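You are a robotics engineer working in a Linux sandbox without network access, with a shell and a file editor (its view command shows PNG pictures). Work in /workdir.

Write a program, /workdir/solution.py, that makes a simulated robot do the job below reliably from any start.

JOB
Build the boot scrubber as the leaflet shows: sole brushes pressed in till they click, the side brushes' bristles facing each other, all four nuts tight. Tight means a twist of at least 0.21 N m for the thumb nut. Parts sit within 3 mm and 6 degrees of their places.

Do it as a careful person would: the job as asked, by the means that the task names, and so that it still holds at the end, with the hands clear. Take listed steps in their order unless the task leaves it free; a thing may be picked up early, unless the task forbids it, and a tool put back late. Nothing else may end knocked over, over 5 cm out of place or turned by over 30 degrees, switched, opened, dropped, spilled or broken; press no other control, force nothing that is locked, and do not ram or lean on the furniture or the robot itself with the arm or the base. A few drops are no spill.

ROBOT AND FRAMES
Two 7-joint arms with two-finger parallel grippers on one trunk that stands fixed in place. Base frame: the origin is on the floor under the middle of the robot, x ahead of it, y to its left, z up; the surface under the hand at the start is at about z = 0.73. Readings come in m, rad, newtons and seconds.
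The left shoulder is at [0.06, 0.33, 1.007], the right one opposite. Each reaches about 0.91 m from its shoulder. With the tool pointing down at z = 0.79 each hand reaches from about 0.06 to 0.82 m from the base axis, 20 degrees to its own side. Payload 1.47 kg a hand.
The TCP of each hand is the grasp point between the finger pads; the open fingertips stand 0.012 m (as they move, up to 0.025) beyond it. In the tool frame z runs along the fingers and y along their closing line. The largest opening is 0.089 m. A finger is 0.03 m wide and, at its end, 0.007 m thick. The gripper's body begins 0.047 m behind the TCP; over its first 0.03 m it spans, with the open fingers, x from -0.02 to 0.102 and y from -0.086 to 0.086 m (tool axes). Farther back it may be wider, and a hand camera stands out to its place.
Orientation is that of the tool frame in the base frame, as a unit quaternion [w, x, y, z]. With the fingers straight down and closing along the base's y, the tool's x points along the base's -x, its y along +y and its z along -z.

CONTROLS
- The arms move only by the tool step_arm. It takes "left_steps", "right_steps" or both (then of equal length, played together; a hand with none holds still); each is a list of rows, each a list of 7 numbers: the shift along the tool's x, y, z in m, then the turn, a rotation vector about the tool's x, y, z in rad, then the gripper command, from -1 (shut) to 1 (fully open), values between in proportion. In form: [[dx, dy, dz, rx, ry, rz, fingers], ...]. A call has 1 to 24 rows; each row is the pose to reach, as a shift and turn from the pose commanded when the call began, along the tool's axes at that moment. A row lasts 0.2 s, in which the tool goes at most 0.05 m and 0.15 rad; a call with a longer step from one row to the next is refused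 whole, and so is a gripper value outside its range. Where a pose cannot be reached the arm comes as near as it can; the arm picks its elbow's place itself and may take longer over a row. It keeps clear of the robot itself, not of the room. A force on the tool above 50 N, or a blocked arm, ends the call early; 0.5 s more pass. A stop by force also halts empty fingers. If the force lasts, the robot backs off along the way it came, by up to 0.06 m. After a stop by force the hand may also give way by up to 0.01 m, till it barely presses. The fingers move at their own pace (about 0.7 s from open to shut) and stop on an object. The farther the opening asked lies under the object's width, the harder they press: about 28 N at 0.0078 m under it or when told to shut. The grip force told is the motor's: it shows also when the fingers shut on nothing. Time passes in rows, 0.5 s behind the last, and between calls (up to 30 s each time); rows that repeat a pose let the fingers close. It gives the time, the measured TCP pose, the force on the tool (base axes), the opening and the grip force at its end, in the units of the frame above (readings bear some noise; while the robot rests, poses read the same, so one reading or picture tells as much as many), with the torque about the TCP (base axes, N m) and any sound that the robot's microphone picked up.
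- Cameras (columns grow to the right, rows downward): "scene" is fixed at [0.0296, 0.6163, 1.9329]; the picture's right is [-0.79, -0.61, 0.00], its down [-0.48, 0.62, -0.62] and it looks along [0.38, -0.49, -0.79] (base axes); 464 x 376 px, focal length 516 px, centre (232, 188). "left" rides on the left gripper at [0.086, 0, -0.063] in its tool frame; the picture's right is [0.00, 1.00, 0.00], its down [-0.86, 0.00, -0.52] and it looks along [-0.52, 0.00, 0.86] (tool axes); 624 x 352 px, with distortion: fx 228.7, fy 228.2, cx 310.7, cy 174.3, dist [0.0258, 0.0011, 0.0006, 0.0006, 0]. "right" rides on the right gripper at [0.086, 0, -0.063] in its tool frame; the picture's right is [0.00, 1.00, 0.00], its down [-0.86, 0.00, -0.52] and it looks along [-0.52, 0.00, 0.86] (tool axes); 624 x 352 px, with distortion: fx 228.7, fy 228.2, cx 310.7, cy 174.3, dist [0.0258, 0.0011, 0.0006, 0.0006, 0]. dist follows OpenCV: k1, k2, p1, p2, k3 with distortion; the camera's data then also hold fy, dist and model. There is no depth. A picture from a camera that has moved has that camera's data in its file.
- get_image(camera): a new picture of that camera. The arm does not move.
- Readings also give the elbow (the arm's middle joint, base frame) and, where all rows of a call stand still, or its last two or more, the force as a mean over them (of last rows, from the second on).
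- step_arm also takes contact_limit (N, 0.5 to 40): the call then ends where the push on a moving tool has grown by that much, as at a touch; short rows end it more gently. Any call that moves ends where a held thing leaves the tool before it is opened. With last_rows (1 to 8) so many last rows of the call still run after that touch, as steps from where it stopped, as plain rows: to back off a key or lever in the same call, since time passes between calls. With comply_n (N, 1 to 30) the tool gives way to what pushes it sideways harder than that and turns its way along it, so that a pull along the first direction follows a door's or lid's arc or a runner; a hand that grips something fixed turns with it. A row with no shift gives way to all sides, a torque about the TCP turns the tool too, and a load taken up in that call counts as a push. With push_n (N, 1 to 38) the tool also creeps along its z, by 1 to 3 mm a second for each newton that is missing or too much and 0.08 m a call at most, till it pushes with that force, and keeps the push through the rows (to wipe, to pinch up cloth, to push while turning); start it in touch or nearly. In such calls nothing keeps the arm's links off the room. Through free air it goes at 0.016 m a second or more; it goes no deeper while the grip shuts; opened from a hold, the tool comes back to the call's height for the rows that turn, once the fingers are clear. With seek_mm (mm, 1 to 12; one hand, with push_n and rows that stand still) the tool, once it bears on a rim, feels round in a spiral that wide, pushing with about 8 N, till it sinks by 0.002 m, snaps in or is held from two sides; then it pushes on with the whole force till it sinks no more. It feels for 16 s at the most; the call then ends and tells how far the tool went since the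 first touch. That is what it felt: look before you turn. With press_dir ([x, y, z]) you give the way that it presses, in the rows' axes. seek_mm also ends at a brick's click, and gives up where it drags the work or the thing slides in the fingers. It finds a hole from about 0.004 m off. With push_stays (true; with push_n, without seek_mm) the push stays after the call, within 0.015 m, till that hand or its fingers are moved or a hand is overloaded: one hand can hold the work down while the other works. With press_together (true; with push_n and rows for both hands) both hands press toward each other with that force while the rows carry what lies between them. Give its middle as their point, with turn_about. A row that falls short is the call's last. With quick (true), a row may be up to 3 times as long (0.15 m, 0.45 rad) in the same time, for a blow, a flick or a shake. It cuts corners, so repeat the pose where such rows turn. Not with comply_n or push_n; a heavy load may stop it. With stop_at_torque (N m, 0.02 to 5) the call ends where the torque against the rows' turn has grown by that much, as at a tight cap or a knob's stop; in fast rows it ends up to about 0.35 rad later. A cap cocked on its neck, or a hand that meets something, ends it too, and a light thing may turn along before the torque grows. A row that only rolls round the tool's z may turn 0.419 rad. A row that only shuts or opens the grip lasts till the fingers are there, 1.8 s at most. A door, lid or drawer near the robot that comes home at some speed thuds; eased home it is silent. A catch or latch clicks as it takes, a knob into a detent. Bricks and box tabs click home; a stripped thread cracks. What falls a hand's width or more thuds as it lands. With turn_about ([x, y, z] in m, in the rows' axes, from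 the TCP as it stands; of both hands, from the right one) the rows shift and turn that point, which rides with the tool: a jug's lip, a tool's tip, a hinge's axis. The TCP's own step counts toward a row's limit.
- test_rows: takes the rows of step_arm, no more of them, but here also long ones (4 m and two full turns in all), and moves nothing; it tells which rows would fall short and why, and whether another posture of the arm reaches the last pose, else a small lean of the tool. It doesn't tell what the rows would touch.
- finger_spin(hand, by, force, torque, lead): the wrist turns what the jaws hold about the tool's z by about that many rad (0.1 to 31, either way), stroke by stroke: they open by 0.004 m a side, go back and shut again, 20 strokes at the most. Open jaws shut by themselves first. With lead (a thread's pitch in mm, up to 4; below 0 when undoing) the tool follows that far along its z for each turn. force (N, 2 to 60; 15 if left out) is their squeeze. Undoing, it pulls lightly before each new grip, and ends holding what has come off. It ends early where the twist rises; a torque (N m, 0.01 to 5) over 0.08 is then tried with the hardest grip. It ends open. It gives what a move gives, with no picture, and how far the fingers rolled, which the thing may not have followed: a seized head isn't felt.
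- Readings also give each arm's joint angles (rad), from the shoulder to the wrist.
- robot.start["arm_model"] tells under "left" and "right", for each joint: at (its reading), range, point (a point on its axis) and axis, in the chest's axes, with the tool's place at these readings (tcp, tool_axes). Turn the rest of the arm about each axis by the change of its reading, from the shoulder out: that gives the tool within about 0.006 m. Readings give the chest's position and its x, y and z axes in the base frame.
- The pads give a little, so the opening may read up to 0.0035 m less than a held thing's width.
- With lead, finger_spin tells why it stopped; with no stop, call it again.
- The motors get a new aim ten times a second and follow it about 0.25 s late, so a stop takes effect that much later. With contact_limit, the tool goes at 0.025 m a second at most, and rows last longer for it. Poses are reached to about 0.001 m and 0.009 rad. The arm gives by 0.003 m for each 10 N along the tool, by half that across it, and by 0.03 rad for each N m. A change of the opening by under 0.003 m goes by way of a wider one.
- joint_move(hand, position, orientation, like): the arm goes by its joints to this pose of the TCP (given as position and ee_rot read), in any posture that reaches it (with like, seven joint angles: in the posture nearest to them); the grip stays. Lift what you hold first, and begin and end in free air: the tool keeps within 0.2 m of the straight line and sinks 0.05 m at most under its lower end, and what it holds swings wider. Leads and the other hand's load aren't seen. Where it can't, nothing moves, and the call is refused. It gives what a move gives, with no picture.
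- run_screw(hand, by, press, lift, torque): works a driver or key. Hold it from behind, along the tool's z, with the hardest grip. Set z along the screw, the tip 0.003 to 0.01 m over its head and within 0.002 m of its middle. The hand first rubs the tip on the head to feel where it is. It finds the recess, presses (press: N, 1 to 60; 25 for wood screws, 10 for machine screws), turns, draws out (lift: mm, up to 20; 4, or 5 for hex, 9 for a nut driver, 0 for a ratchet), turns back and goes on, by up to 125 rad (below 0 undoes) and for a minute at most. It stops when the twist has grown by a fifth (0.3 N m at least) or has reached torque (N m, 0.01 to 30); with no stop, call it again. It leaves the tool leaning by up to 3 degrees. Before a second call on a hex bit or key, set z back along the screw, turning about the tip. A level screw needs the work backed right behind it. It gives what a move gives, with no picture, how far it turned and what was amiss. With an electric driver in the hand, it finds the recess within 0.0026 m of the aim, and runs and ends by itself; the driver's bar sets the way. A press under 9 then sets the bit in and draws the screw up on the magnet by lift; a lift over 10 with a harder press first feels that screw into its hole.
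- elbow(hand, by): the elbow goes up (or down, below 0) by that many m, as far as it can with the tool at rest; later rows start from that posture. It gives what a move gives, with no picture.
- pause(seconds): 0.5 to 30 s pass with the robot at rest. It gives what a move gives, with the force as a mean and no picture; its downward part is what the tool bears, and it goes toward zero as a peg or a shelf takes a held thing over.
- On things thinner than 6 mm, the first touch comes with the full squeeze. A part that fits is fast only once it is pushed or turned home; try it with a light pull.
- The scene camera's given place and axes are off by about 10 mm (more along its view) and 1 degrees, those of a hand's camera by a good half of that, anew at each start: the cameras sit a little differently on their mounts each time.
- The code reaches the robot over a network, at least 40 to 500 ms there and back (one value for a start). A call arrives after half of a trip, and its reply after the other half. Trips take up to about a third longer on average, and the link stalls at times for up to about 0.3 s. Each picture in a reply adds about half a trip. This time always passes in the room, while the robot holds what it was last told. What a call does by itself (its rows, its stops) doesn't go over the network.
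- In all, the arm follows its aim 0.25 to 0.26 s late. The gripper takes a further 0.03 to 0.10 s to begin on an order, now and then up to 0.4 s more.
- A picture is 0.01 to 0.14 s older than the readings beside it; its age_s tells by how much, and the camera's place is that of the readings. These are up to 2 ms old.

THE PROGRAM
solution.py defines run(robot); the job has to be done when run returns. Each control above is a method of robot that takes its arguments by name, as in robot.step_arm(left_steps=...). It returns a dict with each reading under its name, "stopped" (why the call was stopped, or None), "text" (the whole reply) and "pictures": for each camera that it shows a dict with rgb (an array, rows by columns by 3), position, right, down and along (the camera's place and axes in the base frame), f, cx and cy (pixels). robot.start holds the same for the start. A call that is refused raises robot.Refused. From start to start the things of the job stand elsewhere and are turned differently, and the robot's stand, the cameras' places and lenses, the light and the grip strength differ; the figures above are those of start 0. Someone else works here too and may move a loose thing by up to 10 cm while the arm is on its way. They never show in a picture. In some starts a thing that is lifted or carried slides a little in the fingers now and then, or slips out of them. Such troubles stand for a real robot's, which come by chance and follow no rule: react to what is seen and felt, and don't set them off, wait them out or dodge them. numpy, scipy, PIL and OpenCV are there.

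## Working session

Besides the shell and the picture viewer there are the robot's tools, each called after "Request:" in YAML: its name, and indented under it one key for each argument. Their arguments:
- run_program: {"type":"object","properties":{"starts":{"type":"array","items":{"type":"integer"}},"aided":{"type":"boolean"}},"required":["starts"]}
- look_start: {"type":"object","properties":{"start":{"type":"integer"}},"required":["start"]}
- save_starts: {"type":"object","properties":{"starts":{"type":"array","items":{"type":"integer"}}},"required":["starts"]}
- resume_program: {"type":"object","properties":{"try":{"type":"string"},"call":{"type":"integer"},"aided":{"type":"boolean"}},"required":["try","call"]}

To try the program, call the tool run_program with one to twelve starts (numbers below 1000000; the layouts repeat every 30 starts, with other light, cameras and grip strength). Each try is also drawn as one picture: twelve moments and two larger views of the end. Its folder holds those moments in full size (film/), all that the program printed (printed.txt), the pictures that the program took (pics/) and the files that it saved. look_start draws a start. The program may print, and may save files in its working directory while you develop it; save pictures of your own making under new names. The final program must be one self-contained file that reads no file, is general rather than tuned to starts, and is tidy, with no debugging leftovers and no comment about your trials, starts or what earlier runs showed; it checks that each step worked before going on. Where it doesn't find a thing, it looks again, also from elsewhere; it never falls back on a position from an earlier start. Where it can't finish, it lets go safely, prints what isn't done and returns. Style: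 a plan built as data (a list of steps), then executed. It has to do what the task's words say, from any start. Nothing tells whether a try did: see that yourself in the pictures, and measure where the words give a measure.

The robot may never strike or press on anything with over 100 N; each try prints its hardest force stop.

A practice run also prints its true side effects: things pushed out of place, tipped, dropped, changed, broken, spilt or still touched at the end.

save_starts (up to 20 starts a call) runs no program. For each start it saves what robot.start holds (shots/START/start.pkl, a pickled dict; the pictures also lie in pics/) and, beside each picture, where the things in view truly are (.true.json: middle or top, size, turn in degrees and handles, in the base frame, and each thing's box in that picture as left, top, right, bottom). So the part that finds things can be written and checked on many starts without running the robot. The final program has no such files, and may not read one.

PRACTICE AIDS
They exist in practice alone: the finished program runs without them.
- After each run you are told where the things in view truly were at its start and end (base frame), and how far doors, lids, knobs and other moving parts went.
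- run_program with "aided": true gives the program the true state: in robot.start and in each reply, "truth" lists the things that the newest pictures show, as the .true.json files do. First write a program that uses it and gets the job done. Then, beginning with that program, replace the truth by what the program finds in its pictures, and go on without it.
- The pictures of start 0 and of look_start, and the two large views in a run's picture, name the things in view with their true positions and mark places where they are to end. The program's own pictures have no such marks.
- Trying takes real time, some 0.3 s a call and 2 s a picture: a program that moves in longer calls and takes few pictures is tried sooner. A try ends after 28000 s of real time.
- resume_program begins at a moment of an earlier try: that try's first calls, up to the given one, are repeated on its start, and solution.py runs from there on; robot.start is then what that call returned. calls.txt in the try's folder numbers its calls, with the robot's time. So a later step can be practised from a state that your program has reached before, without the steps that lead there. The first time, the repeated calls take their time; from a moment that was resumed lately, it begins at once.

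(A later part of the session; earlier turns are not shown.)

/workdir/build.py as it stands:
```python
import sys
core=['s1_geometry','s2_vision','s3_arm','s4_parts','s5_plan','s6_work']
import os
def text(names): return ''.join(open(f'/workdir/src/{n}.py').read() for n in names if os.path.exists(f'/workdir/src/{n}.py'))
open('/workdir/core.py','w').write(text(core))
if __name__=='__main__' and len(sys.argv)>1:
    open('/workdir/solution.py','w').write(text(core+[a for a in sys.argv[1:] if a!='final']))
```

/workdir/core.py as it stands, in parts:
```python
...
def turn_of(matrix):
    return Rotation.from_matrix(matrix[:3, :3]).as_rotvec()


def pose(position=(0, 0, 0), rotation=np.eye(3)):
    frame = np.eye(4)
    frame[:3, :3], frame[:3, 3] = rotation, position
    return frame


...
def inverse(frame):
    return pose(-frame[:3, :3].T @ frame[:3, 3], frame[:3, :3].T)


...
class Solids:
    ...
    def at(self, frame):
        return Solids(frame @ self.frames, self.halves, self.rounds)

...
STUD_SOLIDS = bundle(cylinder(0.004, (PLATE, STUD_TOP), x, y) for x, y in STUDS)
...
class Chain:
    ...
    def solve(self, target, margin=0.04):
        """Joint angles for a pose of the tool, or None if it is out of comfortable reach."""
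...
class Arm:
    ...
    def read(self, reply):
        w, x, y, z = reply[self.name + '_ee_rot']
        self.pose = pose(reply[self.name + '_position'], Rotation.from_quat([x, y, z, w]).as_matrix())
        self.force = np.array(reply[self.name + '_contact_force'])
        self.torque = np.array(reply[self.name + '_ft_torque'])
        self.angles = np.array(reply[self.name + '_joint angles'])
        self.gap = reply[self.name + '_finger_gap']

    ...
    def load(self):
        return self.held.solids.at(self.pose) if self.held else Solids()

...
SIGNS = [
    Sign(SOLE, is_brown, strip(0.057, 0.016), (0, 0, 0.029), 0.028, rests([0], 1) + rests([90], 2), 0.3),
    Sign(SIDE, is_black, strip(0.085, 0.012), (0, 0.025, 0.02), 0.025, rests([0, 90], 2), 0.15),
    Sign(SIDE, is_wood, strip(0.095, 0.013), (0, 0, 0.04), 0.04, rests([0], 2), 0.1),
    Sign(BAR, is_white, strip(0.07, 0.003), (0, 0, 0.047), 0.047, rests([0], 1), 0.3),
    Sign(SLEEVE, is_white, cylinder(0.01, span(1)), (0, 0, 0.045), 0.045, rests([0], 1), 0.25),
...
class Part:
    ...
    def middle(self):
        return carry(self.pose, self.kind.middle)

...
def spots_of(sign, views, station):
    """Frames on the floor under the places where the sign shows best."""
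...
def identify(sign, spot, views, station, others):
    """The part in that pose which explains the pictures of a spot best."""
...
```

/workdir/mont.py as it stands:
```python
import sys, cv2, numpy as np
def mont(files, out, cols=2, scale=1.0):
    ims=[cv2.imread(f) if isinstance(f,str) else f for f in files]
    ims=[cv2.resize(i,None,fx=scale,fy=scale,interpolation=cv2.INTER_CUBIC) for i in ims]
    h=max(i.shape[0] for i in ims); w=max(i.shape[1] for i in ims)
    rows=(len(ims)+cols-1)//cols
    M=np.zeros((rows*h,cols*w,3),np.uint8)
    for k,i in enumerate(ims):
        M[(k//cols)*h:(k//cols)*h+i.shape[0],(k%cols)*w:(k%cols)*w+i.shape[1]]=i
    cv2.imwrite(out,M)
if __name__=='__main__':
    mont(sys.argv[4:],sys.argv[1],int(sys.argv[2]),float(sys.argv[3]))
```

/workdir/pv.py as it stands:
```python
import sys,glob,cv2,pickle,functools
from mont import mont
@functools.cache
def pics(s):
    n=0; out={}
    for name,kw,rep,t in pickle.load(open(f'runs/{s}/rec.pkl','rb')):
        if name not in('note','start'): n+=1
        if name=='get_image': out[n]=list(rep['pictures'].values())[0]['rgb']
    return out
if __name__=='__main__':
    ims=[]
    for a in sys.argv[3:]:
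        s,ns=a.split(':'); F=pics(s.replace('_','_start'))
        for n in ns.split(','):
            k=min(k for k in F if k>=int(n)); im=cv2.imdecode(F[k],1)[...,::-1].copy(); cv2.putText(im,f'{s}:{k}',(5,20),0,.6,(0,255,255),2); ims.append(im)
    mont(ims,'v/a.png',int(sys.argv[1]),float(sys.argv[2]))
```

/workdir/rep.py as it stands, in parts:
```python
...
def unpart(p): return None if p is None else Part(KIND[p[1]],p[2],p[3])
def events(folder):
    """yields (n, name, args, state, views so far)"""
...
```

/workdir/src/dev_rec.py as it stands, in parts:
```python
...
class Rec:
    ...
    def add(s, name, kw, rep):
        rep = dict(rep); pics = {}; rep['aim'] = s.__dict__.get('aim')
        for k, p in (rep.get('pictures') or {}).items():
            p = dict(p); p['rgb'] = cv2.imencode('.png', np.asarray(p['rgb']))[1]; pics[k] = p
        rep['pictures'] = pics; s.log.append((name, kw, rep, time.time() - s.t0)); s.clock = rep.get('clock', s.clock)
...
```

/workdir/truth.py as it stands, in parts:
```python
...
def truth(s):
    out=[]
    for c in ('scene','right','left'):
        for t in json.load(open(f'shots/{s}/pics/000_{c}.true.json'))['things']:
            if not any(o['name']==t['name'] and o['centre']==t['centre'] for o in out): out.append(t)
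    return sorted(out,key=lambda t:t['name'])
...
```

View /workdir/start0/pics/000_scene.png

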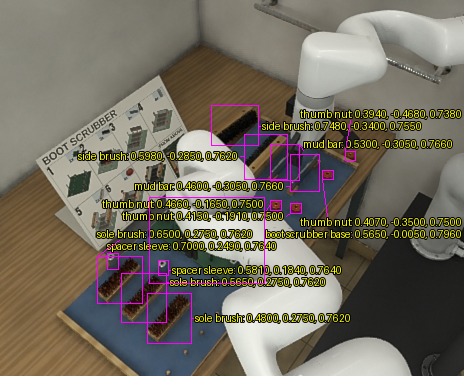

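```bash
cd /workdir; cat slips.py; python slips.py 011; cat off.py truth.py | head -80
```

```text
import pickle,sys,glob,numpy as np
np.set_printoptions(suppress=True,linewidth=200,precision=0)
N={'sole brush':'sole brush','mud bar':'mud bar','sleeve':'spacer sleeve','side brush':'side brush','thumb nut':'thumb nut'}
for f in sorted(glob.glob(f'runs/{sys.argv[1]}_*/rec.pkl')):
    log=pickle.load(open(f,'rb')); n=0; hist=[]; picks=0
    for i,(name,kw,rep,t) in enumerate(log):
        if name=='note':
            if kw[0]=='>take': mv=kw[1][0]; k0=n; picks+=1
            continue
        if name!='start': n+=1
        if 'left_position' in rep: hist.append((n,name,rep))
        if 'left the tool' in (rep.get('stopped') or ''):
            a=mv[1]; p=lambda r:np.array(r[a+'_position'])*1e3
            g=[h for h in hist if h[0]>k0 and h[2][a+'_grip_force']>5]
            print(f.split('/')[1][4:],'pick',picks,mv[2][1],'call',n,name,'from',mv[2][2][:3,3]*1e3,'grip at',p(g[0][2]) if g else None,'F%.0f'%g[0][2][a+'_grip_force'] if g else '','prev',p(hist[-2][2]),'stop',p(rep),'dt %.1f/%.1f'%(rep['clock']-hist[-2][2]['clock'],rep['clock']-g[0][2]['clock'] if g else 0),'gap %.1f'%(rep[a+'_finger_gap']*1e3),[l for l in rep['text'].split('\n') if l.startswith('heard')])
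            before=[np.array(p[2])[:3,3] for p in [x for x in log[:i] if x[0]=='note'][-1][1][2]['loose']]
            seen=[]
            for e in log[i:i+70]:
                for t in e[2].get('truth') or []:
                    if t['name']==N[mv[2][1]]:
                        k=(tuple(np.round(np.array(t['centre'])*1e3).astype(int).tolist()),t['tilt'])
                        if k not in seen and all(np.hypot(*(b[:2]-t['centre'][:2]))>.02 for b in before): seen.append(k)
            print('      then',seen[:6])
    print(f.split('/')[1][4:],'picks',picks)
start11 picks 16
start13 pick 2 sole brush call 65 step_arm from [544. 193. 742.] grip at [545. 184. 771.] F28 prev [545. 184. 771.] stop [544. 184. 910.] dt 2.5/2.5 gap 0.0 []
      then [((527, -5, 772), 0), ((403, -4, 900), 0), ((402, -5, 805), 1), ((403, -5, 787), 1), ((404, -4, 781), 1), ((403, -5, 777), 2)]
start13 pick 6 mud bar call 151 step_arm from [ 430. -305.  742.] grip at [ 430. -305.  793.] F28 prev [ 430. -305.  793.] stop [ 431. -305.  906.] dt 2.1/2.1 gap 0.2 []
      then [((345, -4, 776), 0)]
start13 picks 20
start14 picks 15
start15 pick 2 sole brush call 66 joint_move from [601. 226. 742.] grip at [600. 217. 770.] F28 prev [600. 217. 969.] stop [518.  30. 927.] dt 2.9/6.6 gap 0.0 ['heard: thud']
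      then [((577, -55, 772), 0), ((578, 130, 762), 0), ((577, 132, 762), 0), ((577, 129, 901), 0), ((453, -54, 900), 0), ((453, -52, 810), 0)]
start15 pick 8 sleeve call 193 step_arm from [304.  18. 742.] grip at [308.  15. 798.] F27 prev [308.  15. 798.] stop [308.  14. 924.] dt 2.2/2.2 gap 0.0 ['heard: thud']
      then [((579, 37, 774), 0), ((107, 2, 163), 40), ((451, 37, 904), 1), ((450, 37, 904), 1), ((451, 36, 886), 1), ((450, 36, 879), 1)]
start15 picks 10
start16 pick 2 sole brush call 65 step_arm from [650. 326. 742.] grip at [650. 317. 770.] F27 prev [650. 317. 770.] stop [650. 316. 909.] dt 3.6/3.6 gap 0.0 ['heard: thud']
      then [((627, 45, 772), 0), ((503, 46, 898), 1), ((502, 47, 806), 1), ((503, 45, 786), 1), ((503, 45, 787), 1), ((504, 46, 781), 1)]
start16 pick 4 sole brush call 113 step_arm from [652. 325. 742.] grip at [652. 324. 770.] F28 prev [652. 324. 770.] stop [652. 325. 908.] dt 3.5/3.5 gap 0.0 ['heard: thud']
      then [((503, 45, 772), 0), ((627, 45, 772), 0), ((566, 46, 901), 0), ((567, 46, 811), 0), ((565, 46, 792), 0), ((565, 46, 793), 0)]
start16 pick 9 sleeve call 225 step_arm from [383. 297. 742.] grip at [384. 293. 799.] F28 prev [384. 293. 799.] stop [384. 293. 932.] dt 2.7/2.7 gap 0.0 ['heard: thud']
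      then [((630, 138, 774), 0), ((526, 347, 141), 33), ((387, 342, 9), 90), ((499, 137, 903), 0), ((499, 137, 886), 0), ((499, 137, 880), 0)]
start16 picks 11
start18 picks 2
start19 picks 20
start21 picks 16
start23 pick 4 sole brush call 118 step_arm from [339.  -5. 742.] grip at [339.  -4. 771.] F21 prev [339.  -4. 771.] stop [340.  -7. 898.] dt 2.3/2.3 gap 0.2 []
      then [((453, -5, 772), 0), ((577, -5, 772), 0), ((338, -67, 762), 0)]
start23 pick 16 thumb nut call 427 step_arm from [ 328. -275.  742.] grip at [ 328. -274.  771.] F21 prev [ 328. -274.  771.] stop [ 328. -273.  909.] dt 2.8/2.8 gap 0.1 ['heard: thud, thud']
      then [((-100, -314, 32), 90), ((-147, -333, 14), 90), ((579, 87, 889), 2), ((579, 86, 872), 2), ((580, 86, 873), 2), ((581, 86, 866), 2)]
start23 picks 20
start25 picks 19
start28 picks 18
start6 pick 2 sole brush call 66 joint_move from [550. 175. 742.] grip at [550. 167. 770.] F24 prev [550. 167. 970.] stop [490.  17. 935.] dt 2.8/7.3 gap 0.2 ['heard: thud']
      then [((527, -105, 772), 0), ((542, 125, 762), 0), ((541, 126, 901), 0), ((403, -106, 900), 0), ((403, -105, 806), 2), ((403, -105, 788), 1)]
start6 pick 13 thumb nut call 297 joint_move from [ 259. -231.  742.] grip at [ 260. -231.  771.] F25 prev [ 260. -231.  911.] stop [ 401. -151.  910.] dt 2.9/5.6 gap 0.0 ['heard: thud, thud, thud']
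      then [((102, -466, 15), 19), ((156, -642, 8), 0), ((346, -504, 890), 2), ((531, -14, 889), 2), ((531, -13, 889), 2), ((531, -13, 871), 2)]
start6 picks 17
import build
from core import *
import pickle,glob,time
from mont import mont
np.set_printoptions(suppress=True,linewidth=200,precision=4)
def load(folder):
    log=pickle.load(open(f'{folder}/rec.pkl','rb'))
    for name,kw,rep,t in log:
        for p in rep.get('pictures',{}).values(): p['rgb']=cv2.imdecode(p['rgb'],1)
    return log
def views_of(folder):
    log=load(folder)
    class R: start=log[0][2]
    arms=[Arm(R,n) for n in ('left','right')]; out=[]; tag='start'
    for i,(name,kw,rep,t) in enumerate(log):
        if name=='note': tag=kw[0]; continue
        if 'left_position' in rep:
            for a in arms: a.read(rep)
        for a in arms:
            if a.name in rep['pictures']:
                v=View(a,rep['pictures'][a.name],arms[0].solids()+arms[1].solids()); v.tag=tag; v.truth=rep.get('truth'); v.i=i; v.gap=a.gap; out.append(v)
    for a in arms:
        a.gain=white_balance([v for v in out if v.arm is a and v.tag in('cal','start')])
    View.rgb=property(lambda v:v.raw*v.arm.gain)
    return arms,out,log
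def draw(v,items,scale=2,reach=.002):
    im=cv2.resize(np.clip(v.rgb,0,255).astype('u1')[...,::-1],None,fx=scale,fy=scale,interpolation=cv2.INTER_CUBIC)
    for edges,T,own,others in items:
        P,g,o,w=v.match(edges,T,reach,own,others)
        if not len(P): continue
        for u,oo in zip(v.project(P)[0],o):
            cv2.circle(im,tuple(np.round(((u+.5)*scale-.5)*16).astype(int)),12,(0,0,255) if np.isnan(oo) else (0,255,0) if abs(oo)<1 else (0,255,255),-1,cv2.LINE_AA,4)
    return im
def wire(im,v,solids,scale=2,col=(255,0,255)):
    for F,h in zip(solids.frames,solids.halves):
        C=np.array(list(itertools.product((-1,1),repeat=3)))
        for a,b in itertools.combinations(C,2):
            if np.abs(a-b).sum()==2:
                u,ok=v.project(carry(F,np.linspace(a,b,8)*h))
                for k in range(7):
                    if ok[k] and ok[k+1]: cv2.line(im,tuple(((u[k]+.5)*scale-.5).round().astype(int)),tuple(((u[k+1]+.5)*scale-.5).round().astype(int)),col,1,cv2.LINE_AA)
    return im
def calibrated(folder):
    arms,vs,log=views_of(folder); S,M=pickle.load(open(f'{folder}/cal.pkl','rb'))
    for a,(m,b) in zip(arms,M): a.mount,a.bias=m,b
    return S,arms,vs,log
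def bgr(rgb): return np.clip(rgb,0,255).astype('u1')[...,::-1].copy()
def crop(v,P,items,half=.03,size=380):
    u,ok=v.project(P[None]); u=u[0]; r=half*v.focal[0]/carry(inverse(v.camera),P)[2]; k=size/2/r
    M=np.array([[k,0,size/2-k*u[0]],[0,k,size/2-k*u[1]]]); im=cv2.warpAffine(bgr(v.rgb),M,(size,size),flags=cv2.INTER_CUBIC)
    for edges,T,own,others in items:
        Q,g,o,w=v.match(edges,T,.002,own,others)
        if len(Q):
            for q,oo in zip(v.project(Q)[0]@M[:,:2].T+M[:,2],o):
                cv2.circle(im,tuple(np.round(q*16).astype(int)),24,(255,0,255) if np.isnan(oo) else (0,255,0) if abs(oo)<1 else (0,255,255),-1,cv2.LINE_AA,4)
    return im
NAME={'sole brush':'sole brush','mud bar':'mud bar','sleeve':'spacer sleeve','side brush':'side brush','thumb nut':'thumb nut'}
import json, pickle, numpy as np
def truth(s):
    out=[]
    for c in ('scene','right','left'):
        for t in json.load(open(f'shots/{s}/pics/000_{c}.true.json'))['things']:
            if not any(o['name']==t['name'] and o['centre']==t['centre'] for o in out): out.append(t)
    return sorted(out,key=lambda t:t['name'])
def start(s): return pickle.load(open(f'shots/{s}/start.pkl','rb'))
if __name__=='__main__':
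  for s in range(30):
    d=start(s)
    print('==',s,d['left_position'],d['right_position'],d['chest position'],len(truth(s)))
    last=None
    for t in truth(s):
        if t['name']!=last: print('\n  ' if last else '  ',t['name'][:6],end=' ',sep=''); last=t['name']
        c=t['centre']
        print(f"({c[0]*1000:.0f},{c[1]*1000:.0f},{c[2]*1000:.0f}",end='')
        if t['name'] not in('thumb nut','spacer sleeve'): print(f" y{t['yaw']:.0f}",end='')
        print(f" T{t['tilt']})" if t['tilt'] else ')',end='')
    print()
def base(s):
    T=truth(s); b=[t for t in T if t['name'].startswith('boot')]
    if b: return np.array([*b[0]['centre'][:2],0])
```

```bash
cd /workdir; cat > t_off.py <<'E'
from rep import *
import sys
for f in sorted(glob.glob('runs/011_*')):
    ev,views,arms=events(f)
    for a in arms:
        V=[v for v in views if v.arm is a]
        O=np.array([v.offset for v in V]); R=np.array([v.stated[:3,:3] for v in V])
        A=np.concatenate([np.c_[np.eye(3),r] for r in R]); x=np.linalg.solve(A.T@A+1e-3*np.eye(6),A.T@O.ravel()); res=(O.ravel()-A@x).reshape(-1,3)
        rot=np.array([turn_of(inverse(v.stated)@v.read) for v in V]); rb=np.array([turn_of(v.read@inverse(v.stated)) for v in V])
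        print(f[9:],a.name[0],len(V),'b',(x[:3]*1e3).round(1),'t',(x[3:]*1e3).round(1),'res',(res.std(0)*1e3).round(2),'rot',(rot.mean(0)*1e3).round(1),(rot.std(0)*1e3).round(1),'base',(rb.mean(0)*1e3).round(1),(rb.std(0)*1e3).round(1))
E
python t_off.py; cat stalls.py; python stalls.py 011 si
```

```text
start11 l 44 b [-0.6 -0.9 -0.5] t [-0.2  0.1 -0.5] res [0.2  0.22 0.25] rot [ 0.3 -0.2 -1.1] [1.1 1.8 0.9] base [-1.5 -0.4  1.2] [0.9 0.9 0.9]
start11 r 36 b [-0.3  0.4 -0.3] t [-0.2  0.1 -0.2] res [0.2  0.18 0.2 ] rot [-0.1 -0.4 -1. ] [1.5 1.5 1.1] base [-1.1 -0.2  1. ] [1.7 0.8 1. ]
start13 l 45 b [0.9 0.4 0.2] t [-0.3 -0.   0.2] res [0.17 0.18 0.23] rot [-0.4 -0.4  1. ] [1.2 1.2 0.9] base [ 0.1  0.4 -1. ] [1.3 1.1 0.9]
start13 r 31 b [-0.1 -0.7  0.4] t [-0.4 -0.1  0.4] res [0.18 0.17 0.14] rot [-0.  -0.5  1.1] [0.9 0.8 0.9] base [-0.   0.5 -1. ] [0.9 0.8 1. ]
start14 l 37 b [-0.9 -0.3  0.1] t [-0.3 -0.2  0.1] res [0.14 0.16 0.27] rot [-0.1 -0.5  2.7] [1.  1.3 1. ] base [-0.9  0.4 -2.7] [1. 1. 1.]
start14 r 31 b [-0.   0.4 -0.3] t [-0.2 -0.2 -0.2] res [0.17 0.19 0.19] rot [-0.6 -0.3  2.5] [1.1 1.2 1. ] base [-0.3  0.7 -2.6] [1.2 0.8 1.1]
start15 l 59 b [ 0.7 -0.9 -0.4] t [-0.2 -0.1 -0.4] res [0.22 0.25 0.23] rot [-0.5 -0.5  1.8] [1.3 1.8 1.1] base [-1.7  0.5 -1.9] [1.1 0.8 1.2]
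start15 r 57 b [-0.7 -0.4 -0.5] t [-0.2 -0.1 -0.4] res [0.18 0.17 0.21] rot [-0.3 -0.4  1.8] [1.3 1.6 0.7] base [-1.5  0.4 -1.9] [1.1 0.8 0.7]
start16 l 71 b [-0.2 -1.   0.1] t [-0.3  0.   0.1] res [0.24 0.27 0.21] rot [ 0.2 -0.7  0.2] [1.4 1.5 1.5] base [-0.8  0.3 -0.2] [1.5 1.2 1.5]
start16 r 56 b [-0.7  0.2 -0. ] t [-0.2 -0.  -0. ] res [0.29 0.3  0.28] rot [-0.3 -0.5  0.8] [1.1 1.  1. ] base [-0.6  0.1 -0.8] [1.1 1.  1. ]
start18 l 15 b [-0.6 -0.8  0.4] t [-0.2 -0.   0.3] res [0.22 0.17 0.19] rot [ 0.2 -0.1  0.3] [1.5 1.3 1.1] base [-1.1 -1.1 -0.2] [0.8 1.1 1. ]
start18 r 10 b [-0.2  0.5 -0.5] t [-0.1 -0.1 -0.5] res [0.18 0.19 0.21] rot [-0.  -1.1  0.7] [1.3 1.8 0.6] base [-1.7 -1.  -0.6] [1.1 0.9 0.7]
start19 l 38 b [ 1.   0.3 -0.7] t [-0.2  0.  -0.6] res [0.2  0.19 0.25] rot [-0.1 -0.8 -0.6] [1.3 1.3 1.4] base [ 0.8 -0.3  0.6] [1.5 0.9 1.4]
start19 r 30 b [-0.1 -0.5 -0.1] t [-0.2  0.1 -0.1] res [0.17 0.29 0.17] rot [-0.2 -0.2 -0.5] [1.1 1.3 1. ] base [ 0.5 -0.2  0.4] [0.9 1.5 1. ]
start21 l 70 b [ 0.9 -0.1 -0.1] t [-0.2  0.  -0.1] res [0.23 0.17 0.21] rot [ 0.  -0.5 -0.7] [1.1 1.1 0.8] base [0.  0.5 0.7] [1.2 0.9 0.9]
start21 r 59 b [-0.4 -0.6 -0.2] t [-0.2  0.1 -0.2] res [0.19 0.17 0.18] rot [-0.1 -0.5 -0.5] [1.1 1.  0.8] base [0.2 0.6 0.4] [1.  1.1 0.8]
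start23 l 90 b [-0.1 -0.8 -0.3] t [-0.2 -0.1 -0.3] res [0.24 0.28 0.22] rot [-0.2 -0.5  0.8] [1.2 1.6 1.1] base [ 0.2  0.4 -0.8] [1.6 1.1 1.2]
start23 r 82 b [-0.6  0.2  0. ] t [-0.3 -0.1  0.1] res [0.24 0.25 0.28] rot [-0.2 -0.5  0.9] [1.5 1.5 1. ] base [ 0.2  0.2 -0.9] [1.7 1.2 1.1]
start25 l 45 b [ 0.2 -0.8 -0.2] t [-0.2 -0.1 -0.3] res [0.21 0.17 0.18] rot [ 0.1 -0.4  0.5] [1.1 1.  0.8] base [ 0.2 -0.6 -0.5] [0.9 1.  0.9]
start25 r 47 b [-0.5  0.1 -0.3] t [-0.2 -0.  -0.3] res [0.19 0.16 0.19] rot [-0.3 -0.6 -0. ] [0.8 0.8 1. ] base [ 0.  -0.5 -0. ] [0.8 1.  0.9]
start28 l 42 b [-0.5  1.1 -0.1] t [-1.6  0.  -1. ] res [0.19 0.19 0.2 ] rot [ 0.2 -0.6 -0.3] [1. 1. 1.] base [ 0.3 -0.1  0.3] [1.1 1.2 0.9]
start28 r 40 b [ 0.8  0.1 -0.1] t [-0.2  0.  -0.1] res [0.18 0.13 0.17] rot [-0.1 -0.6 -0.3] [0.9 0.8 0.9] base [ 0.7 -0.   0.3] [0.8 0.9 1. ]
start6 l 65 b [-0.4 -1.  -0.3] t [-0.2 -0.1 -0.2] res [0.22 0.32 0.3 ] rot [-0.2 -0.2  0.1] [1.6 1.5 1.2] base [-0.1 -0.7 -0.1] [1.7 1.1 1.3]
start6 r 73 b [-0.5  0.4 -0.1] t [-0.2 -0.  -0.1] res [0.28 0.35 0.28] rot [-0.1 -0.6  0.4] [1.3 1.3 1.2] base [ 0.3 -0.9 -0.5] [1.4 0.8 1.2]
from rep import *
import sys,collections
out=collections.defaultdict(list)
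for f in sorted(glob.glob(f'runs/{sys.argv[1]}_*')):
    log=pickle.load(open(f'{f}/rec.pkl','rb')); n=0; cur=None
    for name,kw,rep,t in log:
        if name=='note':
            k=kw[0]; st=kw[2]
            if k=='>lower': arm=kw[1][0]; held=unpart(st['arms'][arm=='right']['held']); goal=kw[1][2]; rim=kw[1][3]; cur=[]; n0=n
            if k in('<lower','!lower'):
                out[held.kind.name].append((f[14:],n0,' '.join(cur),kw[1])); cur=None
            continue
        if name!='start': n+=1
        if cur is not None and 'left_position' in rep:
            w,x,y,z=rep[arm+'_ee_rot']; T=pose(rep[arm+'_position'],Rotation.from_quat([x,y,z,w]).as_matrix())@held.pose
            if rep['stopped'] or 'push_n' in kw: cur.append(('S' if 'seek_mm' in kw else 'P' if 'push_n' in kw else '')+'%.1f'%((T[2,3]-goal[2,3]-rim)*1e3))
for k in sys.argv[2:]:
    k=[x for x in out if x.startswith(k)][0]
    print(k); print('  ',' | '.join(f'{a}:{b} {c}{"" if d is True else " X"}' for a,b,c,d in out[k]))
side brush
   11:274 -53.8 | 11:293 -0.4 X | 11:296 -13.6 -14.0 X | 11:301 -1.6 -14.2 -14.2 X | 11:306 -54.2 | 14:226 -1.0 X | 14:229 -54.0 | 14:247 -14.4 -15.5 X | 14:252 -54.4 | 21:220 3.0 X | 21:222 -1.8 -8.7 -8.9 X | 21:227 -49.0 -49.0 | 21:246  | 23:364 -14.5 -14.5 X | 23:369 -14.5 -54.8 | 23:388 -14.5 -14.6 X | 23:393 -1.1 X | 23:396 -14.6 -14.7 X | 23:401 -1.5 -14.3 -14.6 X | 23:406 -15.8 -17.1 X | 23:411 -32.1 -52.5 -52.2 | 25:221  | 25:239 -54.0 | 28:277 -54.1 | 28:297 -54.0 | 6:264 -53.6 | 6:282 -54.1
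```

```bash
cd /workdir; cat runs/011_start21/printed.txt; python stalls.py 011 th | tr '|' '\n' | grep -E '^ *21:' | tr '\n' '|'; echo; cat ins.py; python ins.py 011 | grep -E '21|28' | cut -c1-200 | head -40
```

```text
Setback with the thumb nut tight on the near left stud: the thumb nut is not on its stud.
Setback with the thumb nut tight on the near right stud: no loose thumb nut is in sight.
Setback with the thumb nut tight on the near right stud: no loose thumb nut is in sight.
Setback with the thumb nut tight on the near right stud: no hand can get at a thumb nut.
Setback with the thumb nut tight on the near right stud: no loose thumb nut is in sight.
Setback with the thumb nut tight on the near right stud: no loose thumb nut is in sight.
Stopped: the thumb nut tight on the near right stud failed again and again.
Not done: thumb nut tight on the near right stud.
clock 1147.7 wall 2229
 21:265 -0.1 S-6.5 | 21:293  | 21:334 -1.8 | 21:365 -2.1 |
from rep import *
import sys
np.set_printoptions(precision=1)
def inserts(folder):
    log=pickle.load(open(f'{folder}/rec.pkl','rb')); n=0; cur=None; last=None
    for name,kw,rep,t in log:
        if name=='note':
            k=kw[0]; st=kw[2]
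            if k=='>take': mv=kw[1][0]
            if k=='>insert': cur=dict(n=n,step=kw[1][1][1],arm=kw[1][0],lowers=[],mv=mv,first=[unpart(a['held']) for a in st['arms'] if a['held']][0],seat=None)
            if k=='<regard' and cur:
                a=st['arms'][cur['arm']=='right']; cur.update(held=unpart(a['held']),tool=a['pose'],truth=last.get('truth'),rn=n,station=st['station'])
            if k=='<lower': cur['lowers'].append(bool(kw[1]))
            if k in('<insert','!insert'): cur['end']=n; cur['ok']=k[0]=='<'; yield cur; cur=None
            continue
        if name!='start': n+=1
        last=rep
if __name__=='__main__':
  for f in sorted(glob.glob(f'runs/{sys.argv[1]}_*')):
    good=[]
    for c in inserts(f):
        if 'held' not in c: continue
        kind=c['held'].kind; est=carry(c['tool'],c['held'].middle); e0=carry(c['tool'],c['first'].middle)
        T=[t for t in c['truth'] if t['name']==NAME[kind.name]]
        if not T: continue
        t=min(T,key=lambda t:length(est-t['centre'])); R=c['tool'][:3,:3]
        d=(t['centre']-est)@R*1e3; d0=(t['centre']-e0)@R*1e3
        if len(c['lowers'])==1 and c['ok'] and np.abs(d).max()<1.5 and t['tilt']<3: good.append(kind.name[:2]); continue
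        print(f[9:],c['rn'],kind.name[:4],c['step'],c['arm'][0],'pitch %.1f'%np.arctan2(-c['mv'][4][0,2],-c['mv'][4][2,2]),'err',d,'before %.1f'%d0[0],'tilt',t['tilt'],'score %.2f'%c['held'].score,'tries',len(c['lowers']),'ok' if c['ok'] else 'FAIL')
    print(f[9:],'good',len(good))
start19 210 slee 7 r pitch 0.2 err [ 1.1 -0.2 -0.2] before 1.1 tilt 0 score 0.64 tries 2 ok
start21 219 side 9 r pitch -0.0 err [-1.7  0.3  5.5] before -0.1 tilt 0 score 0.30 tries 3 ok
start21 292 thum 12 r pitch -0.0 err [-4.  -0.3 -5.9] before 0.7 tilt 1 score 0.22 tries 1 ok
start21 333 thum 12 r pitch -0.0 err [ 0.5 -0.5 -0.6] before -0.8 tilt 4 score 0.64 tries 1 ok
start21 good 12
start28 50 sole 0 l pitch 0.1 err [1.7 0.5 0.6] before -0.7 tilt 0 score 0.71 tries 1 ok
start28 70 sole 1 l pitch 0.1 err [ 0.8 -0.2 -0.3] before -1.9 tilt 0 score 0.54 tries 2 FAIL
start28 341 thum 12 l pitch -0.0 err [ 2.4 -0.3 -1.5] before -0.4 tilt 3 score 0.63 tries 1 ok
start28 good 13
```

```bash
cd /workdir; cat mk_hand.py t_hand.py t_parts.py; cat runs/011_start13/printed.txt | head -12; cat runs/011_start19/printed.txt | head
```

```text
# caches the in-hand views with their truth
from rep import *
from ins import inserts
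import sys
out=[]
for f in sorted(glob.glob(f'runs/{sys.argv[1]}_*')):
    ev,views,arms=events(f); byn={v.n:v for v in views}
    for c in inserts(f):
        if 'held' not in c: continue
        v=byn[c['rn']]; kind=c['held'].kind; e0=carry(c['tool'],c['first'].middle)
        T=[t for t in c['truth'] if t['name']==NAME[kind.name]]
        t=min(T,key=lambda t:length(e0-t['centre'])); v.truth=None
        a=v.arm; a.robot=None
        out.append((f[14:]+':'+str(c['rn']),kind.name,v,c['first'].pose,np.array(t['centre']),t['tilt']))
pickle.dump(out,open(f'/tmp/hand{sys.argv[1]}.pkl','wb')); print(len(out))
from rep import *
import sys
np.set_printoptions(precision=1)
D=pickle.load(open('/tmp/hand011.pkl','rb'))
def est(v,kind,first):
    best=None
    for dz in (0,-.005,.005):
        st=v.tool@shifted(first,dz*Z)
        fr,sc,ev=fit([v],kind.close_edges,st,kind.middle,stiffness_of([.003,.0004,.004,.003,.02,.004],v.tool[:3,:3]),(.003,.002,.0015,.001,.001),kind.solids)
        if not best or sc>best[1]+.03: best=fr,sc,ev
    return best
if __name__=='__main__':
  for kn in sys.argv[1:]:
    rows=[]
    for tag,k,v,first,c,tilt in D:
        if not k.startswith(kn): continue
        kind=KIND[k]; fr,sc,ev=est(v,kind,first); R=v.tool[:3,:3]
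        d0=(c-carry(v.tool@first,kind.middle))@R*1e3; e=(carry(fr,kind.middle)-carry(v.tool@first,kind.middle))@R*1e3
        p=np.degrees(turn_of((inverse(v.tool)@fr)@inverse(first))[1])
        if abs(d0[2])>2.5 or abs(e[2])>2.5 or sc<.4: print('  ',tag,'true',d0,'est',e,'pitch %.1f/%d sc %.2f'%(p,tilt,sc))
        else: rows.append(np.r_[d0,e,e-d0,p,sc*10])
    rows=np.array(rows); print(kn,len(rows),'mean',rows.mean(0),'\n      sd',rows.std(0))
from off import *
from truth import truth,base
import sys
for s in map(int,sys.argv[1:]):
    S,arms,vs,log=calibrated(f'runs/008_start{s}'); T=truth(s)
    sv=[v for v in vs if v.tag in('survey','cal')]; t=time.time(); print('== start',s); ims=[]
    for k in KINDS:
        out=[]
        for p in find_parts(k,k.count,sv,S,STUD_SOLIDS.at(S)):
            tt=min((x for x in T if x['name']==NAME[k.name]),key=lambda x:length(p.middle-x['centre'])); e=(p.middle-tt['centre']-S[:3,3]+base(s))*1e3
            out.append('[%.2f '%(p.score)+('e%.1f,%.1f,%.1f T%.0f/%.0f]'%(*e,np.degrees(p.tilt),tt['tilt']) if length(e)<30 else 'FALSE]'))
        print('  ',k.name[:6],' '.join(out),'%.0fs'%(time.time()-t),'MISSING' if len(out)<k.count else '')
Setback with the sole brush in the near pocket: the part slipped from the left hand.
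Setback with the mud bar in the far slot: the part slipped from the right hand.
Stopped: the left side brush on its studs failed again and again.
Not done: left side brush on its studs; right side brush on its studs; thumb nut tight on the far left stud; thumb nut tight on the near left stud; thumb nut tight on the far right stud; thumb nut tight on the near right stud.
clock 835.3 wall 1707
Setback with the sole brush in the near pocket: the sole brush is not where it was seen.
Stopped: the left side brush on its studs failed again and again.
Not done: left side brush on its studs; right side brush on its studs; thumb nut tight on the far left stud; thumb nut tight on the near left stud; thumb nut tight on the far right stud; thumb nut tight on the near right stud.
clock 884.1 wall 1784
```

```bash
cd /workdir; cat > t_side.py <<'E'
from rep import *
from truth import truth
import sys
for s in sys.argv[1:]:
    ev,views,arms=events(f'runs/011_start{s}')
    e=[e for e in ev if e[1]=='<find_station'][0]; st=e[3]; S=st['station']; V=views[2:e[4]]
    T=[t for t in truth(int(s)) if t['name']=='side brush']
    print(s,[(t['centre'],t['yaw'],t['tilt']) for t in T])
    for p in st['loose']:
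        if p[1]=='side brush': p=unpart(p); print('  known',p.middle,p.pose[:3,1].round(2),p.score)
    for sign in SIGNS[1:3]:
        for spot,sc in spots_of(sign,V,S):
            p=identify(sign,spot,V,S,STUD_SOLIDS.at(S)); print('    ',sign.test.__name__,spot[:2,3].round(3),'%.2f'%sc,p.middle.round(3),p.pose[:3,1].round(2),'%.2f'%p.score)
    print([ (e[0],e[1],e[2]) for e in ev if e[1][0]=='!'][:8])
E
python t_side.py 13 19
```

```text
13 [([0.505, -0.293, 0.762], 3.0, 0), ([0.584, -0.285, 0.762], 0.0, 0)]
  known [ 0.5058 -0.2933  0.762 ] [1.   0.05 0.  ] 0.8797587985769004
  known [ 0.5589 -0.285   0.762 ] [-1. -0. -0.] 0.7766909666637005
     is_black [ 0.185 -0.374] 0.54 [ 0.2   -0.368  0.751] [-1.    0.02 -0.  ] 0.05
     is_black [0.185 0.372] 0.43 [0.202 0.372 0.754] [-1.    0.01 -0.02] 0.07
     is_black [ 0.523 -0.274] 0.43 [ 0.506 -0.293  0.762] [1.   0.05 0.  ] 0.88
     is_black [ 0.609 -0.288] 0.37 [ 0.603 -0.288  0.775] [0.02 0.01 1.  ] 0.14
     is_black [ 0.183 -0.276] 0.36 [ 0.199 -0.284  0.749] [-1.   -0.    0.01] 0.05
     is_black [0.183 0.274] 0.32 [0.181 0.275 0.755] [ 0.01 -0.04  1.  ] 0.05
     is_black [ 0.183 -0.178] 0.31 [ 0.197 -0.182  0.749] [-1.   -0.02 -0.  ] 0.03
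     is_black [ 0.185 -0.026] 0.27 [ 0.197 -0.025  0.756] [-1.    0.   -0.03] 0.04
     is_wood [ 0.571 -0.284] 0.47 [ 0.559 -0.285  0.762] [-1. -0. -0.] 0.78
     is_wood [ 0.493 -0.294] 0.46 [ 0.506 -0.293  0.762] [1.   0.05 0.  ] 0.88
     is_wood [0.855 0.402] 0.24 [0.867 0.4   0.749] [ 1.    0.01 -0.  ] 0.01
     is_wood [0.615 0.558] 0.23 [0.615 0.544 0.75 ] [ 0. -1. -0.] 0.02
     is_wood [ 0.485 -0.186] 0.21 [ 0.499 -0.164  0.761] [ 1.    0.05 -0.  ] 0.31
     is_wood [ 0.855 -0.428] 0.20 [ 0.84  -0.428  0.749] [-1.    0.01 -0.  ] 0.03
     is_wood [ 0.855 -0.32 ] 0.19 [ 0.843 -0.319  0.75 ] [-1.    0.01 -0.  ] 0.05
     is_wood [ 0.247 -0.508] 0.19 [ 0.263 -0.508  0.748] [1.   0.   0.01] 0.12
[(65, '!take', 'the part slipped from the left hand'), (151, '!take', 'the part slipped from the right hand'), (397, '!carry_out', 'the left side brush on its studs failed again and again')]
19 [([0.548, -0.385, 0.762], 0.0, 0), ([0.634, -0.385, 0.762], 0.0, 0)]
  known [ 0.5477 -0.3849  0.762 ] [1. 0. 0.] 0.9265470717910379
  known [ 0.6087 -0.385   0.762 ] [-1. -0. -0.] 0.7943701489519829
     is_black [ 0.565 -0.366] 0.47 [ 0.548 -0.385  0.762] [1. 0. 0.] 0.93
     is_black [ 0.233 -0.106] 0.39 [ 0.22  -0.109  0.75 ] [1.   0.04 0.01] 0.06
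     is_black [ 0.233 -0.286] 0.38 [ 0.223 -0.285  0.752] [ 1.   -0.02 -0.  ] 0.07
     is_black [ 0.659 -0.382] 0.37 [ 0.642 -0.383  0.762] [0.99 0.13 0.  ] 0.33
     is_black [ 0.233 -0.008] 0.35 [ 0.223 -0.012  0.75 ] [ 1.   -0.01  0.  ] 0.07
     is_black [0.233 0.09 ] 0.33 [0.223 0.091 0.75 ] [1.   0.02 0.  ] 0.10
     is_black [ 0.565 -0.464] 0.27 [ 0.548 -0.449  0.762] [1. 0. 0.] 0.40
     is_black [0.233 0.188] 0.26 [0.224 0.185 0.752] [ 1.   -0.02 -0.01] 0.12
     is_wood [ 0.535 -0.384] 0.52 [ 0.523 -0.385  0.762] [-1. -0. -0.] 0.83
     is_wood [ 0.621 -0.386] 0.47 [ 0.609 -0.385  0.762] [-1. -0. -0.] 0.79
     is_wood [0.905 0.336] 0.24 [0.891 0.337 0.748] [-1.    0.02 -0.  ] 0.07
     is_wood [0.905 0.188] 0.22 [0.921 0.191 0.751] [ 1.    0.01 -0.01] 0.06
     is_wood [ 0.905 -0.498] 0.22 [ 0.891 -0.497  0.749] [-1.    0.02 -0.  ] 0.03
     is_wood [ 0.535 -0.276] 0.21 [ 0.548 -0.256  0.761] [ 1.  0. -0.] 0.30
     is_wood [ 0.369 -0.686] 0.21 [ 0.37  -0.673  0.75 ] [-0.  1.  0.] 0.31
     is_wood [0.775 0.374] 0.20 [0.765 0.365 0.751] [-0.94 -0.35  0.  ] 0.06
[(61, '!take', 'the sole brush is not where it was seen'), (379, '!carry_out', 'the left side brush on its studs failed again and again')]
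```

```bash
cd /workdir; cat mont.py; python - <<'E'
from rep import *
for s in (14,13):
    ev,views,arms=events(f'runs/011_start{s}')
    print([(e[0],e[2] if e[2] is None else round(e[2],4)) for e in ev if e[1]=='<on_seat'])
    print([v.n for v in views][:60])
E
```

```text
import sys, cv2, numpy as np
def mont(files, out, cols=2, scale=1.0):
    ims=[cv2.imread(f) if isinstance(f,str) else f for f in files]
    ims=[cv2.resize(i,None,fx=scale,fy=scale,interpolation=cv2.INTER_CUBIC) for i in ims]
    h=max(i.shape[0] for i in ims); w=max(i.shape[1] for i in ims)
    rows=(len(ims)+cols-1)//cols
    M=np.zeros((rows*h,cols*w,3),np.uint8)
    for k,i in enumerate(ims):
        M[(k//cols)*h:(k//cols)*h+i.shape[0],(k%cols)*w:(k%cols)*w+i.shape[1]]=i
    cv2.imwrite(out,M)
if __name__=='__main__':
    mont(sys.argv[4:],sys.argv[1],int(sys.argv[2]),float(sys.argv[3]))
[(57, np.float64(0.0002)), (75, np.float64(-0.001)), (93, np.float64(0.0007)), (112, np.float64(-0.001)), (130, np.float64(0.0001)), (149, np.float64(-0.0004)), (167, np.float64(-0.0003)), (190, np.float64(-0.0014)), (214, np.float64(0.0002)), (235, np.float64(-0.0007)), (258, np.float64(-0.001)), (275, np.float64(0.0065)), (278, np.float64(0.0048)), (281, np.float64(0.0016)), (284, np.float64(0.0009)), (302, np.float64(0.0064)), (321, np.float64(0.0061)), (339, np.float64(0.0064))]
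[0, 0, 3, 5, 7, 9, 11, 13, 15, 17, 19, 22, 24, 26, 28, 30, 32, 34, 36, 38, 42, 50, 57, 60, 68, 75, 78, 86, 93, 97, 105, 112, 115, 123, 130, 134, 142, 149, 152, 160, 167, 170, 178, 190, 194, 202, 214, 217, 225, 235, 238, 246, 258, 262, 270, 275, 278, 281, 284, 288]
[(57, np.float64(0.0003)), (87, None), (106, np.float64(0.0009)), (124, np.float64(-0.0)), (144, np.float64(-0.0004)), (175, np.float64(0.0024)), (194, np.float64(0.0011)), (218, np.float64(-0.0003)), (241, np.float64(0.0001)), (265, np.float64(0.0004))]
[0, 0, 3, 5, 7, 9, 11, 13, 15, 17, 19, 22, 24, 26, 28, 30, 32, 34, 36, 38, 42, 50, 57, 61, 68, 70, 72, 74, 76, 79, 81, 83, 85, 87, 91, 99, 106, 109, 117, 124, 128, 136, 144, 147, 155, 157, 159, 161, 163, 167, 169, 171, 173, 175, 179, 187, 194, 198, 206, 218]
```

```bash
cd /workdir; python pv.py 3 0.9 011_14:97,105,112,130,214,258,278,339,11
```

```text
(no output)
```

View /workdir/v/a.png

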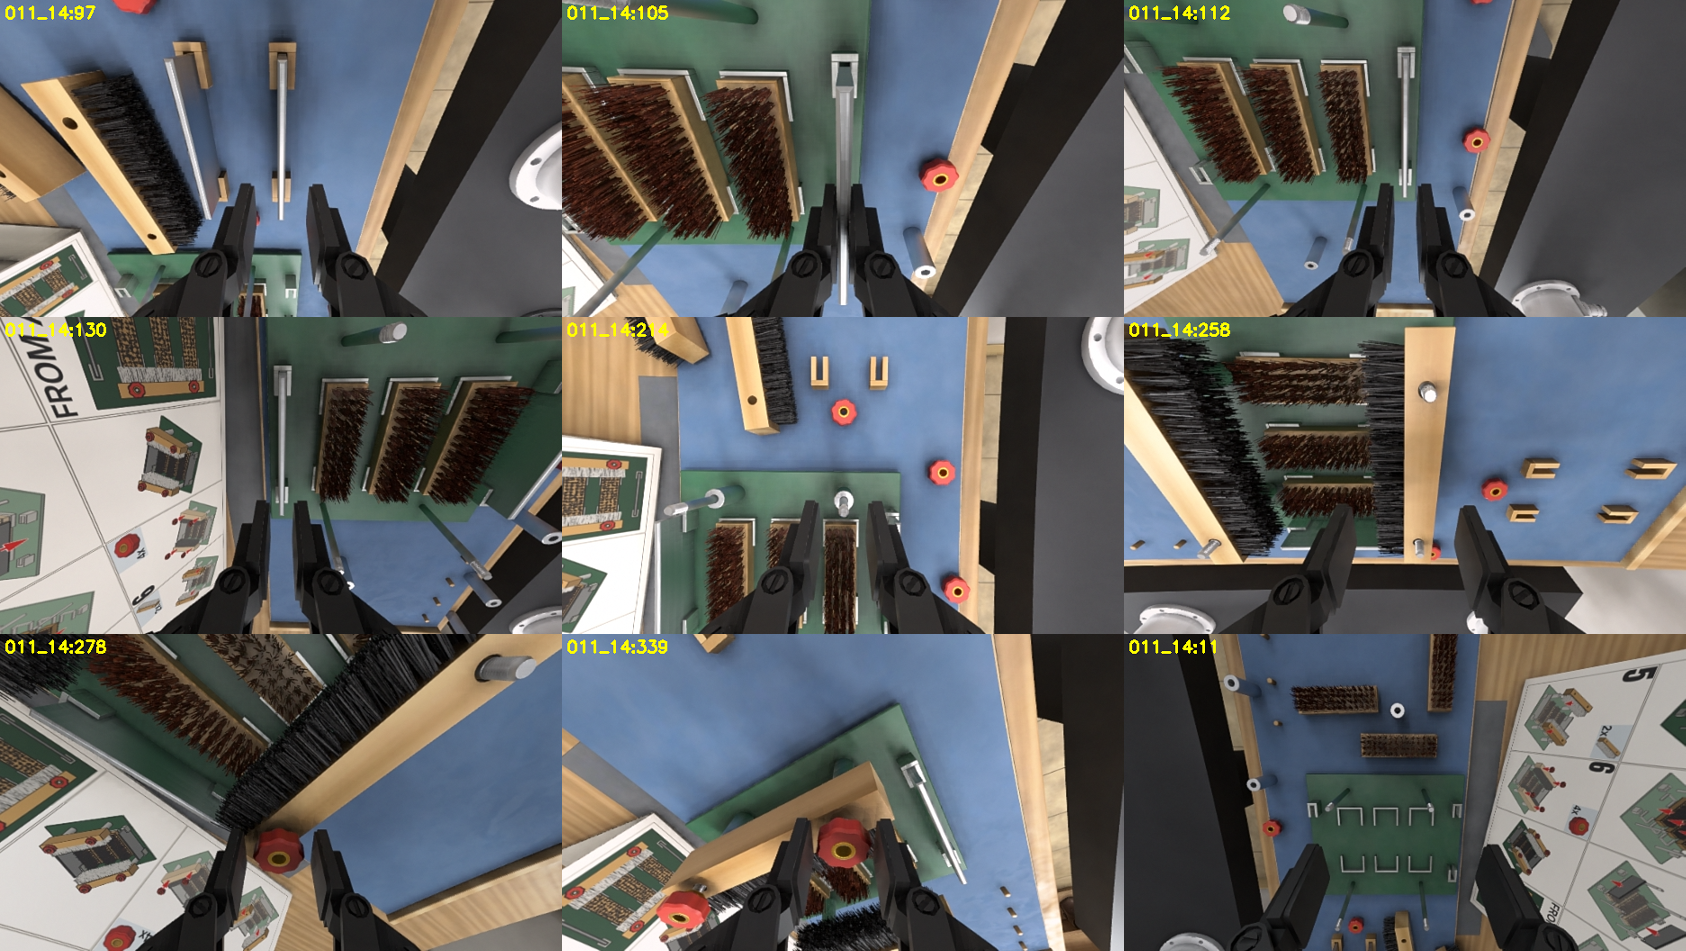

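```bash
cd /workdir; python - <<'E'
import pickle,glob,numpy as np,collections
from truth import truth
np.set_printoptions(suppress=True,precision=1)
W=collections.defaultdict(list)
for f in sorted(glob.glob('runs/011_*/rec.pkl')):
    log=pickle.load(open(f,'rb')); s=int(f.split('start')[1].split('/')[0]); bases=set(); held=None; lines=collections.Counter()
    last=None
    for name,kw,rep,t in log:
        if name=='note':
            if kw[0]=='>take': mv=kw[1][0]; before=None
            if kw[0]=='<take': W[mv[2][1]].append(last[mv[1]+'_contact_force'][2])
            continue
        if 'left_position' in rep: last=rep
        for x in rep.get('truth') or []:
            if x['name'].startswith('boot'): bases.add((*x['centre'][:2],x['yaw']))
    print(s,bases)
for k,v in W.items(): print(k,len(v),np.mean(v).round(2),np.std(v).round(2))
print(rep.keys()); print([l for n,k,r,t in log if n=='step_arm' for l in r['text'].split('\n') if 'joints allow' in l][:2])
print(truth(0)[0], truth(0)[1])
E
cat runs/011_start1[1459]/printed.txt runs/011_start2[58]/printed.txt runs/010_*/printed.txt | grep -c "not where"
```

```text
11 {(0.762, -0.04, -95.0), (0.465, -0.055, -90.0)}
13 {(0.769, 0.035, -84.0), (0.465, -0.005, -90.0)}
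14 {(0.756, -0.006, -97.0), (0.465, -0.055, -90.0)}
15 {(0.819, 0.015, -89.0), (0.515, -0.055, -90.0)}
16 {(0.565, 0.045, -90.0), (0.861, -0.022, -90.0)}
18 {(0.515, -0.105, -90.0)}
19 {(0.821, -0.105, -103.0), (0.515, -0.105, -90.0)}
21 {(0.465, -0.005, -90.0), (0.745, 0.044, -85.0)}
23 {(0.78, -0.005, -90.0), (0.515, -0.005, -90.0)}
25 {(0.615, -0.005, -90.0), (0.92, 0.044, -92.0)}
28 {(0.82, -0.072, -100.0), (0.515, -0.055, -90.0)}
6 {(0.775, -0.077, -97.0), (0.465, -0.105, -90.0)}
sole brush 39 -0.56 0.39
mud bar 21 -2.96 0.49
sleeve 44 -0.24 0.48
side brush 14 -1.62 0.46
thumb nut 54 -0.22 0.5
dict_keys(['stopped', 'text', 'clock', 'left_position', 'left_ee_rot', 'left_contact_force', 'left_ft_torque', 'left_finger_gap', 'left_grip_force', 'left_joint angles', 'left_elbow', 'right_position', 'right_ee_rot', 'right_contact_force', 'right_ft_torque', 'right_finger_gap', 'right_grip_force', 'right_joint angles', 'right_elbow', 'chest position', 'chest axes', 'truth', 'pictures', 'aim'])
["left joints allow a turn about the tool's z of: [5.236, -0.873]", "left joints allow a turn about the tool's z of: [5.411, -0.873]"]
{'name': 'boot scrubber base', 'centre': [0.565, -0.005, 0.796], 'size': [0.24, 0.27, 0.109], 'yaw': -90.0, 'tilt': 0, 'foot_top_z': [0.742, 0.851], 'box': [149, 197, 264, 283]} {'name': 'mud bar', 'centre': [0.46, -0.305, 0.766], 'size': [0.14, 0.006, 0.048], 'yaw': -90.0, 'tilt': 0, 'foot_top_z': [0.742, 0.79], 'box': [290, 154, 319, 191]}
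1
```

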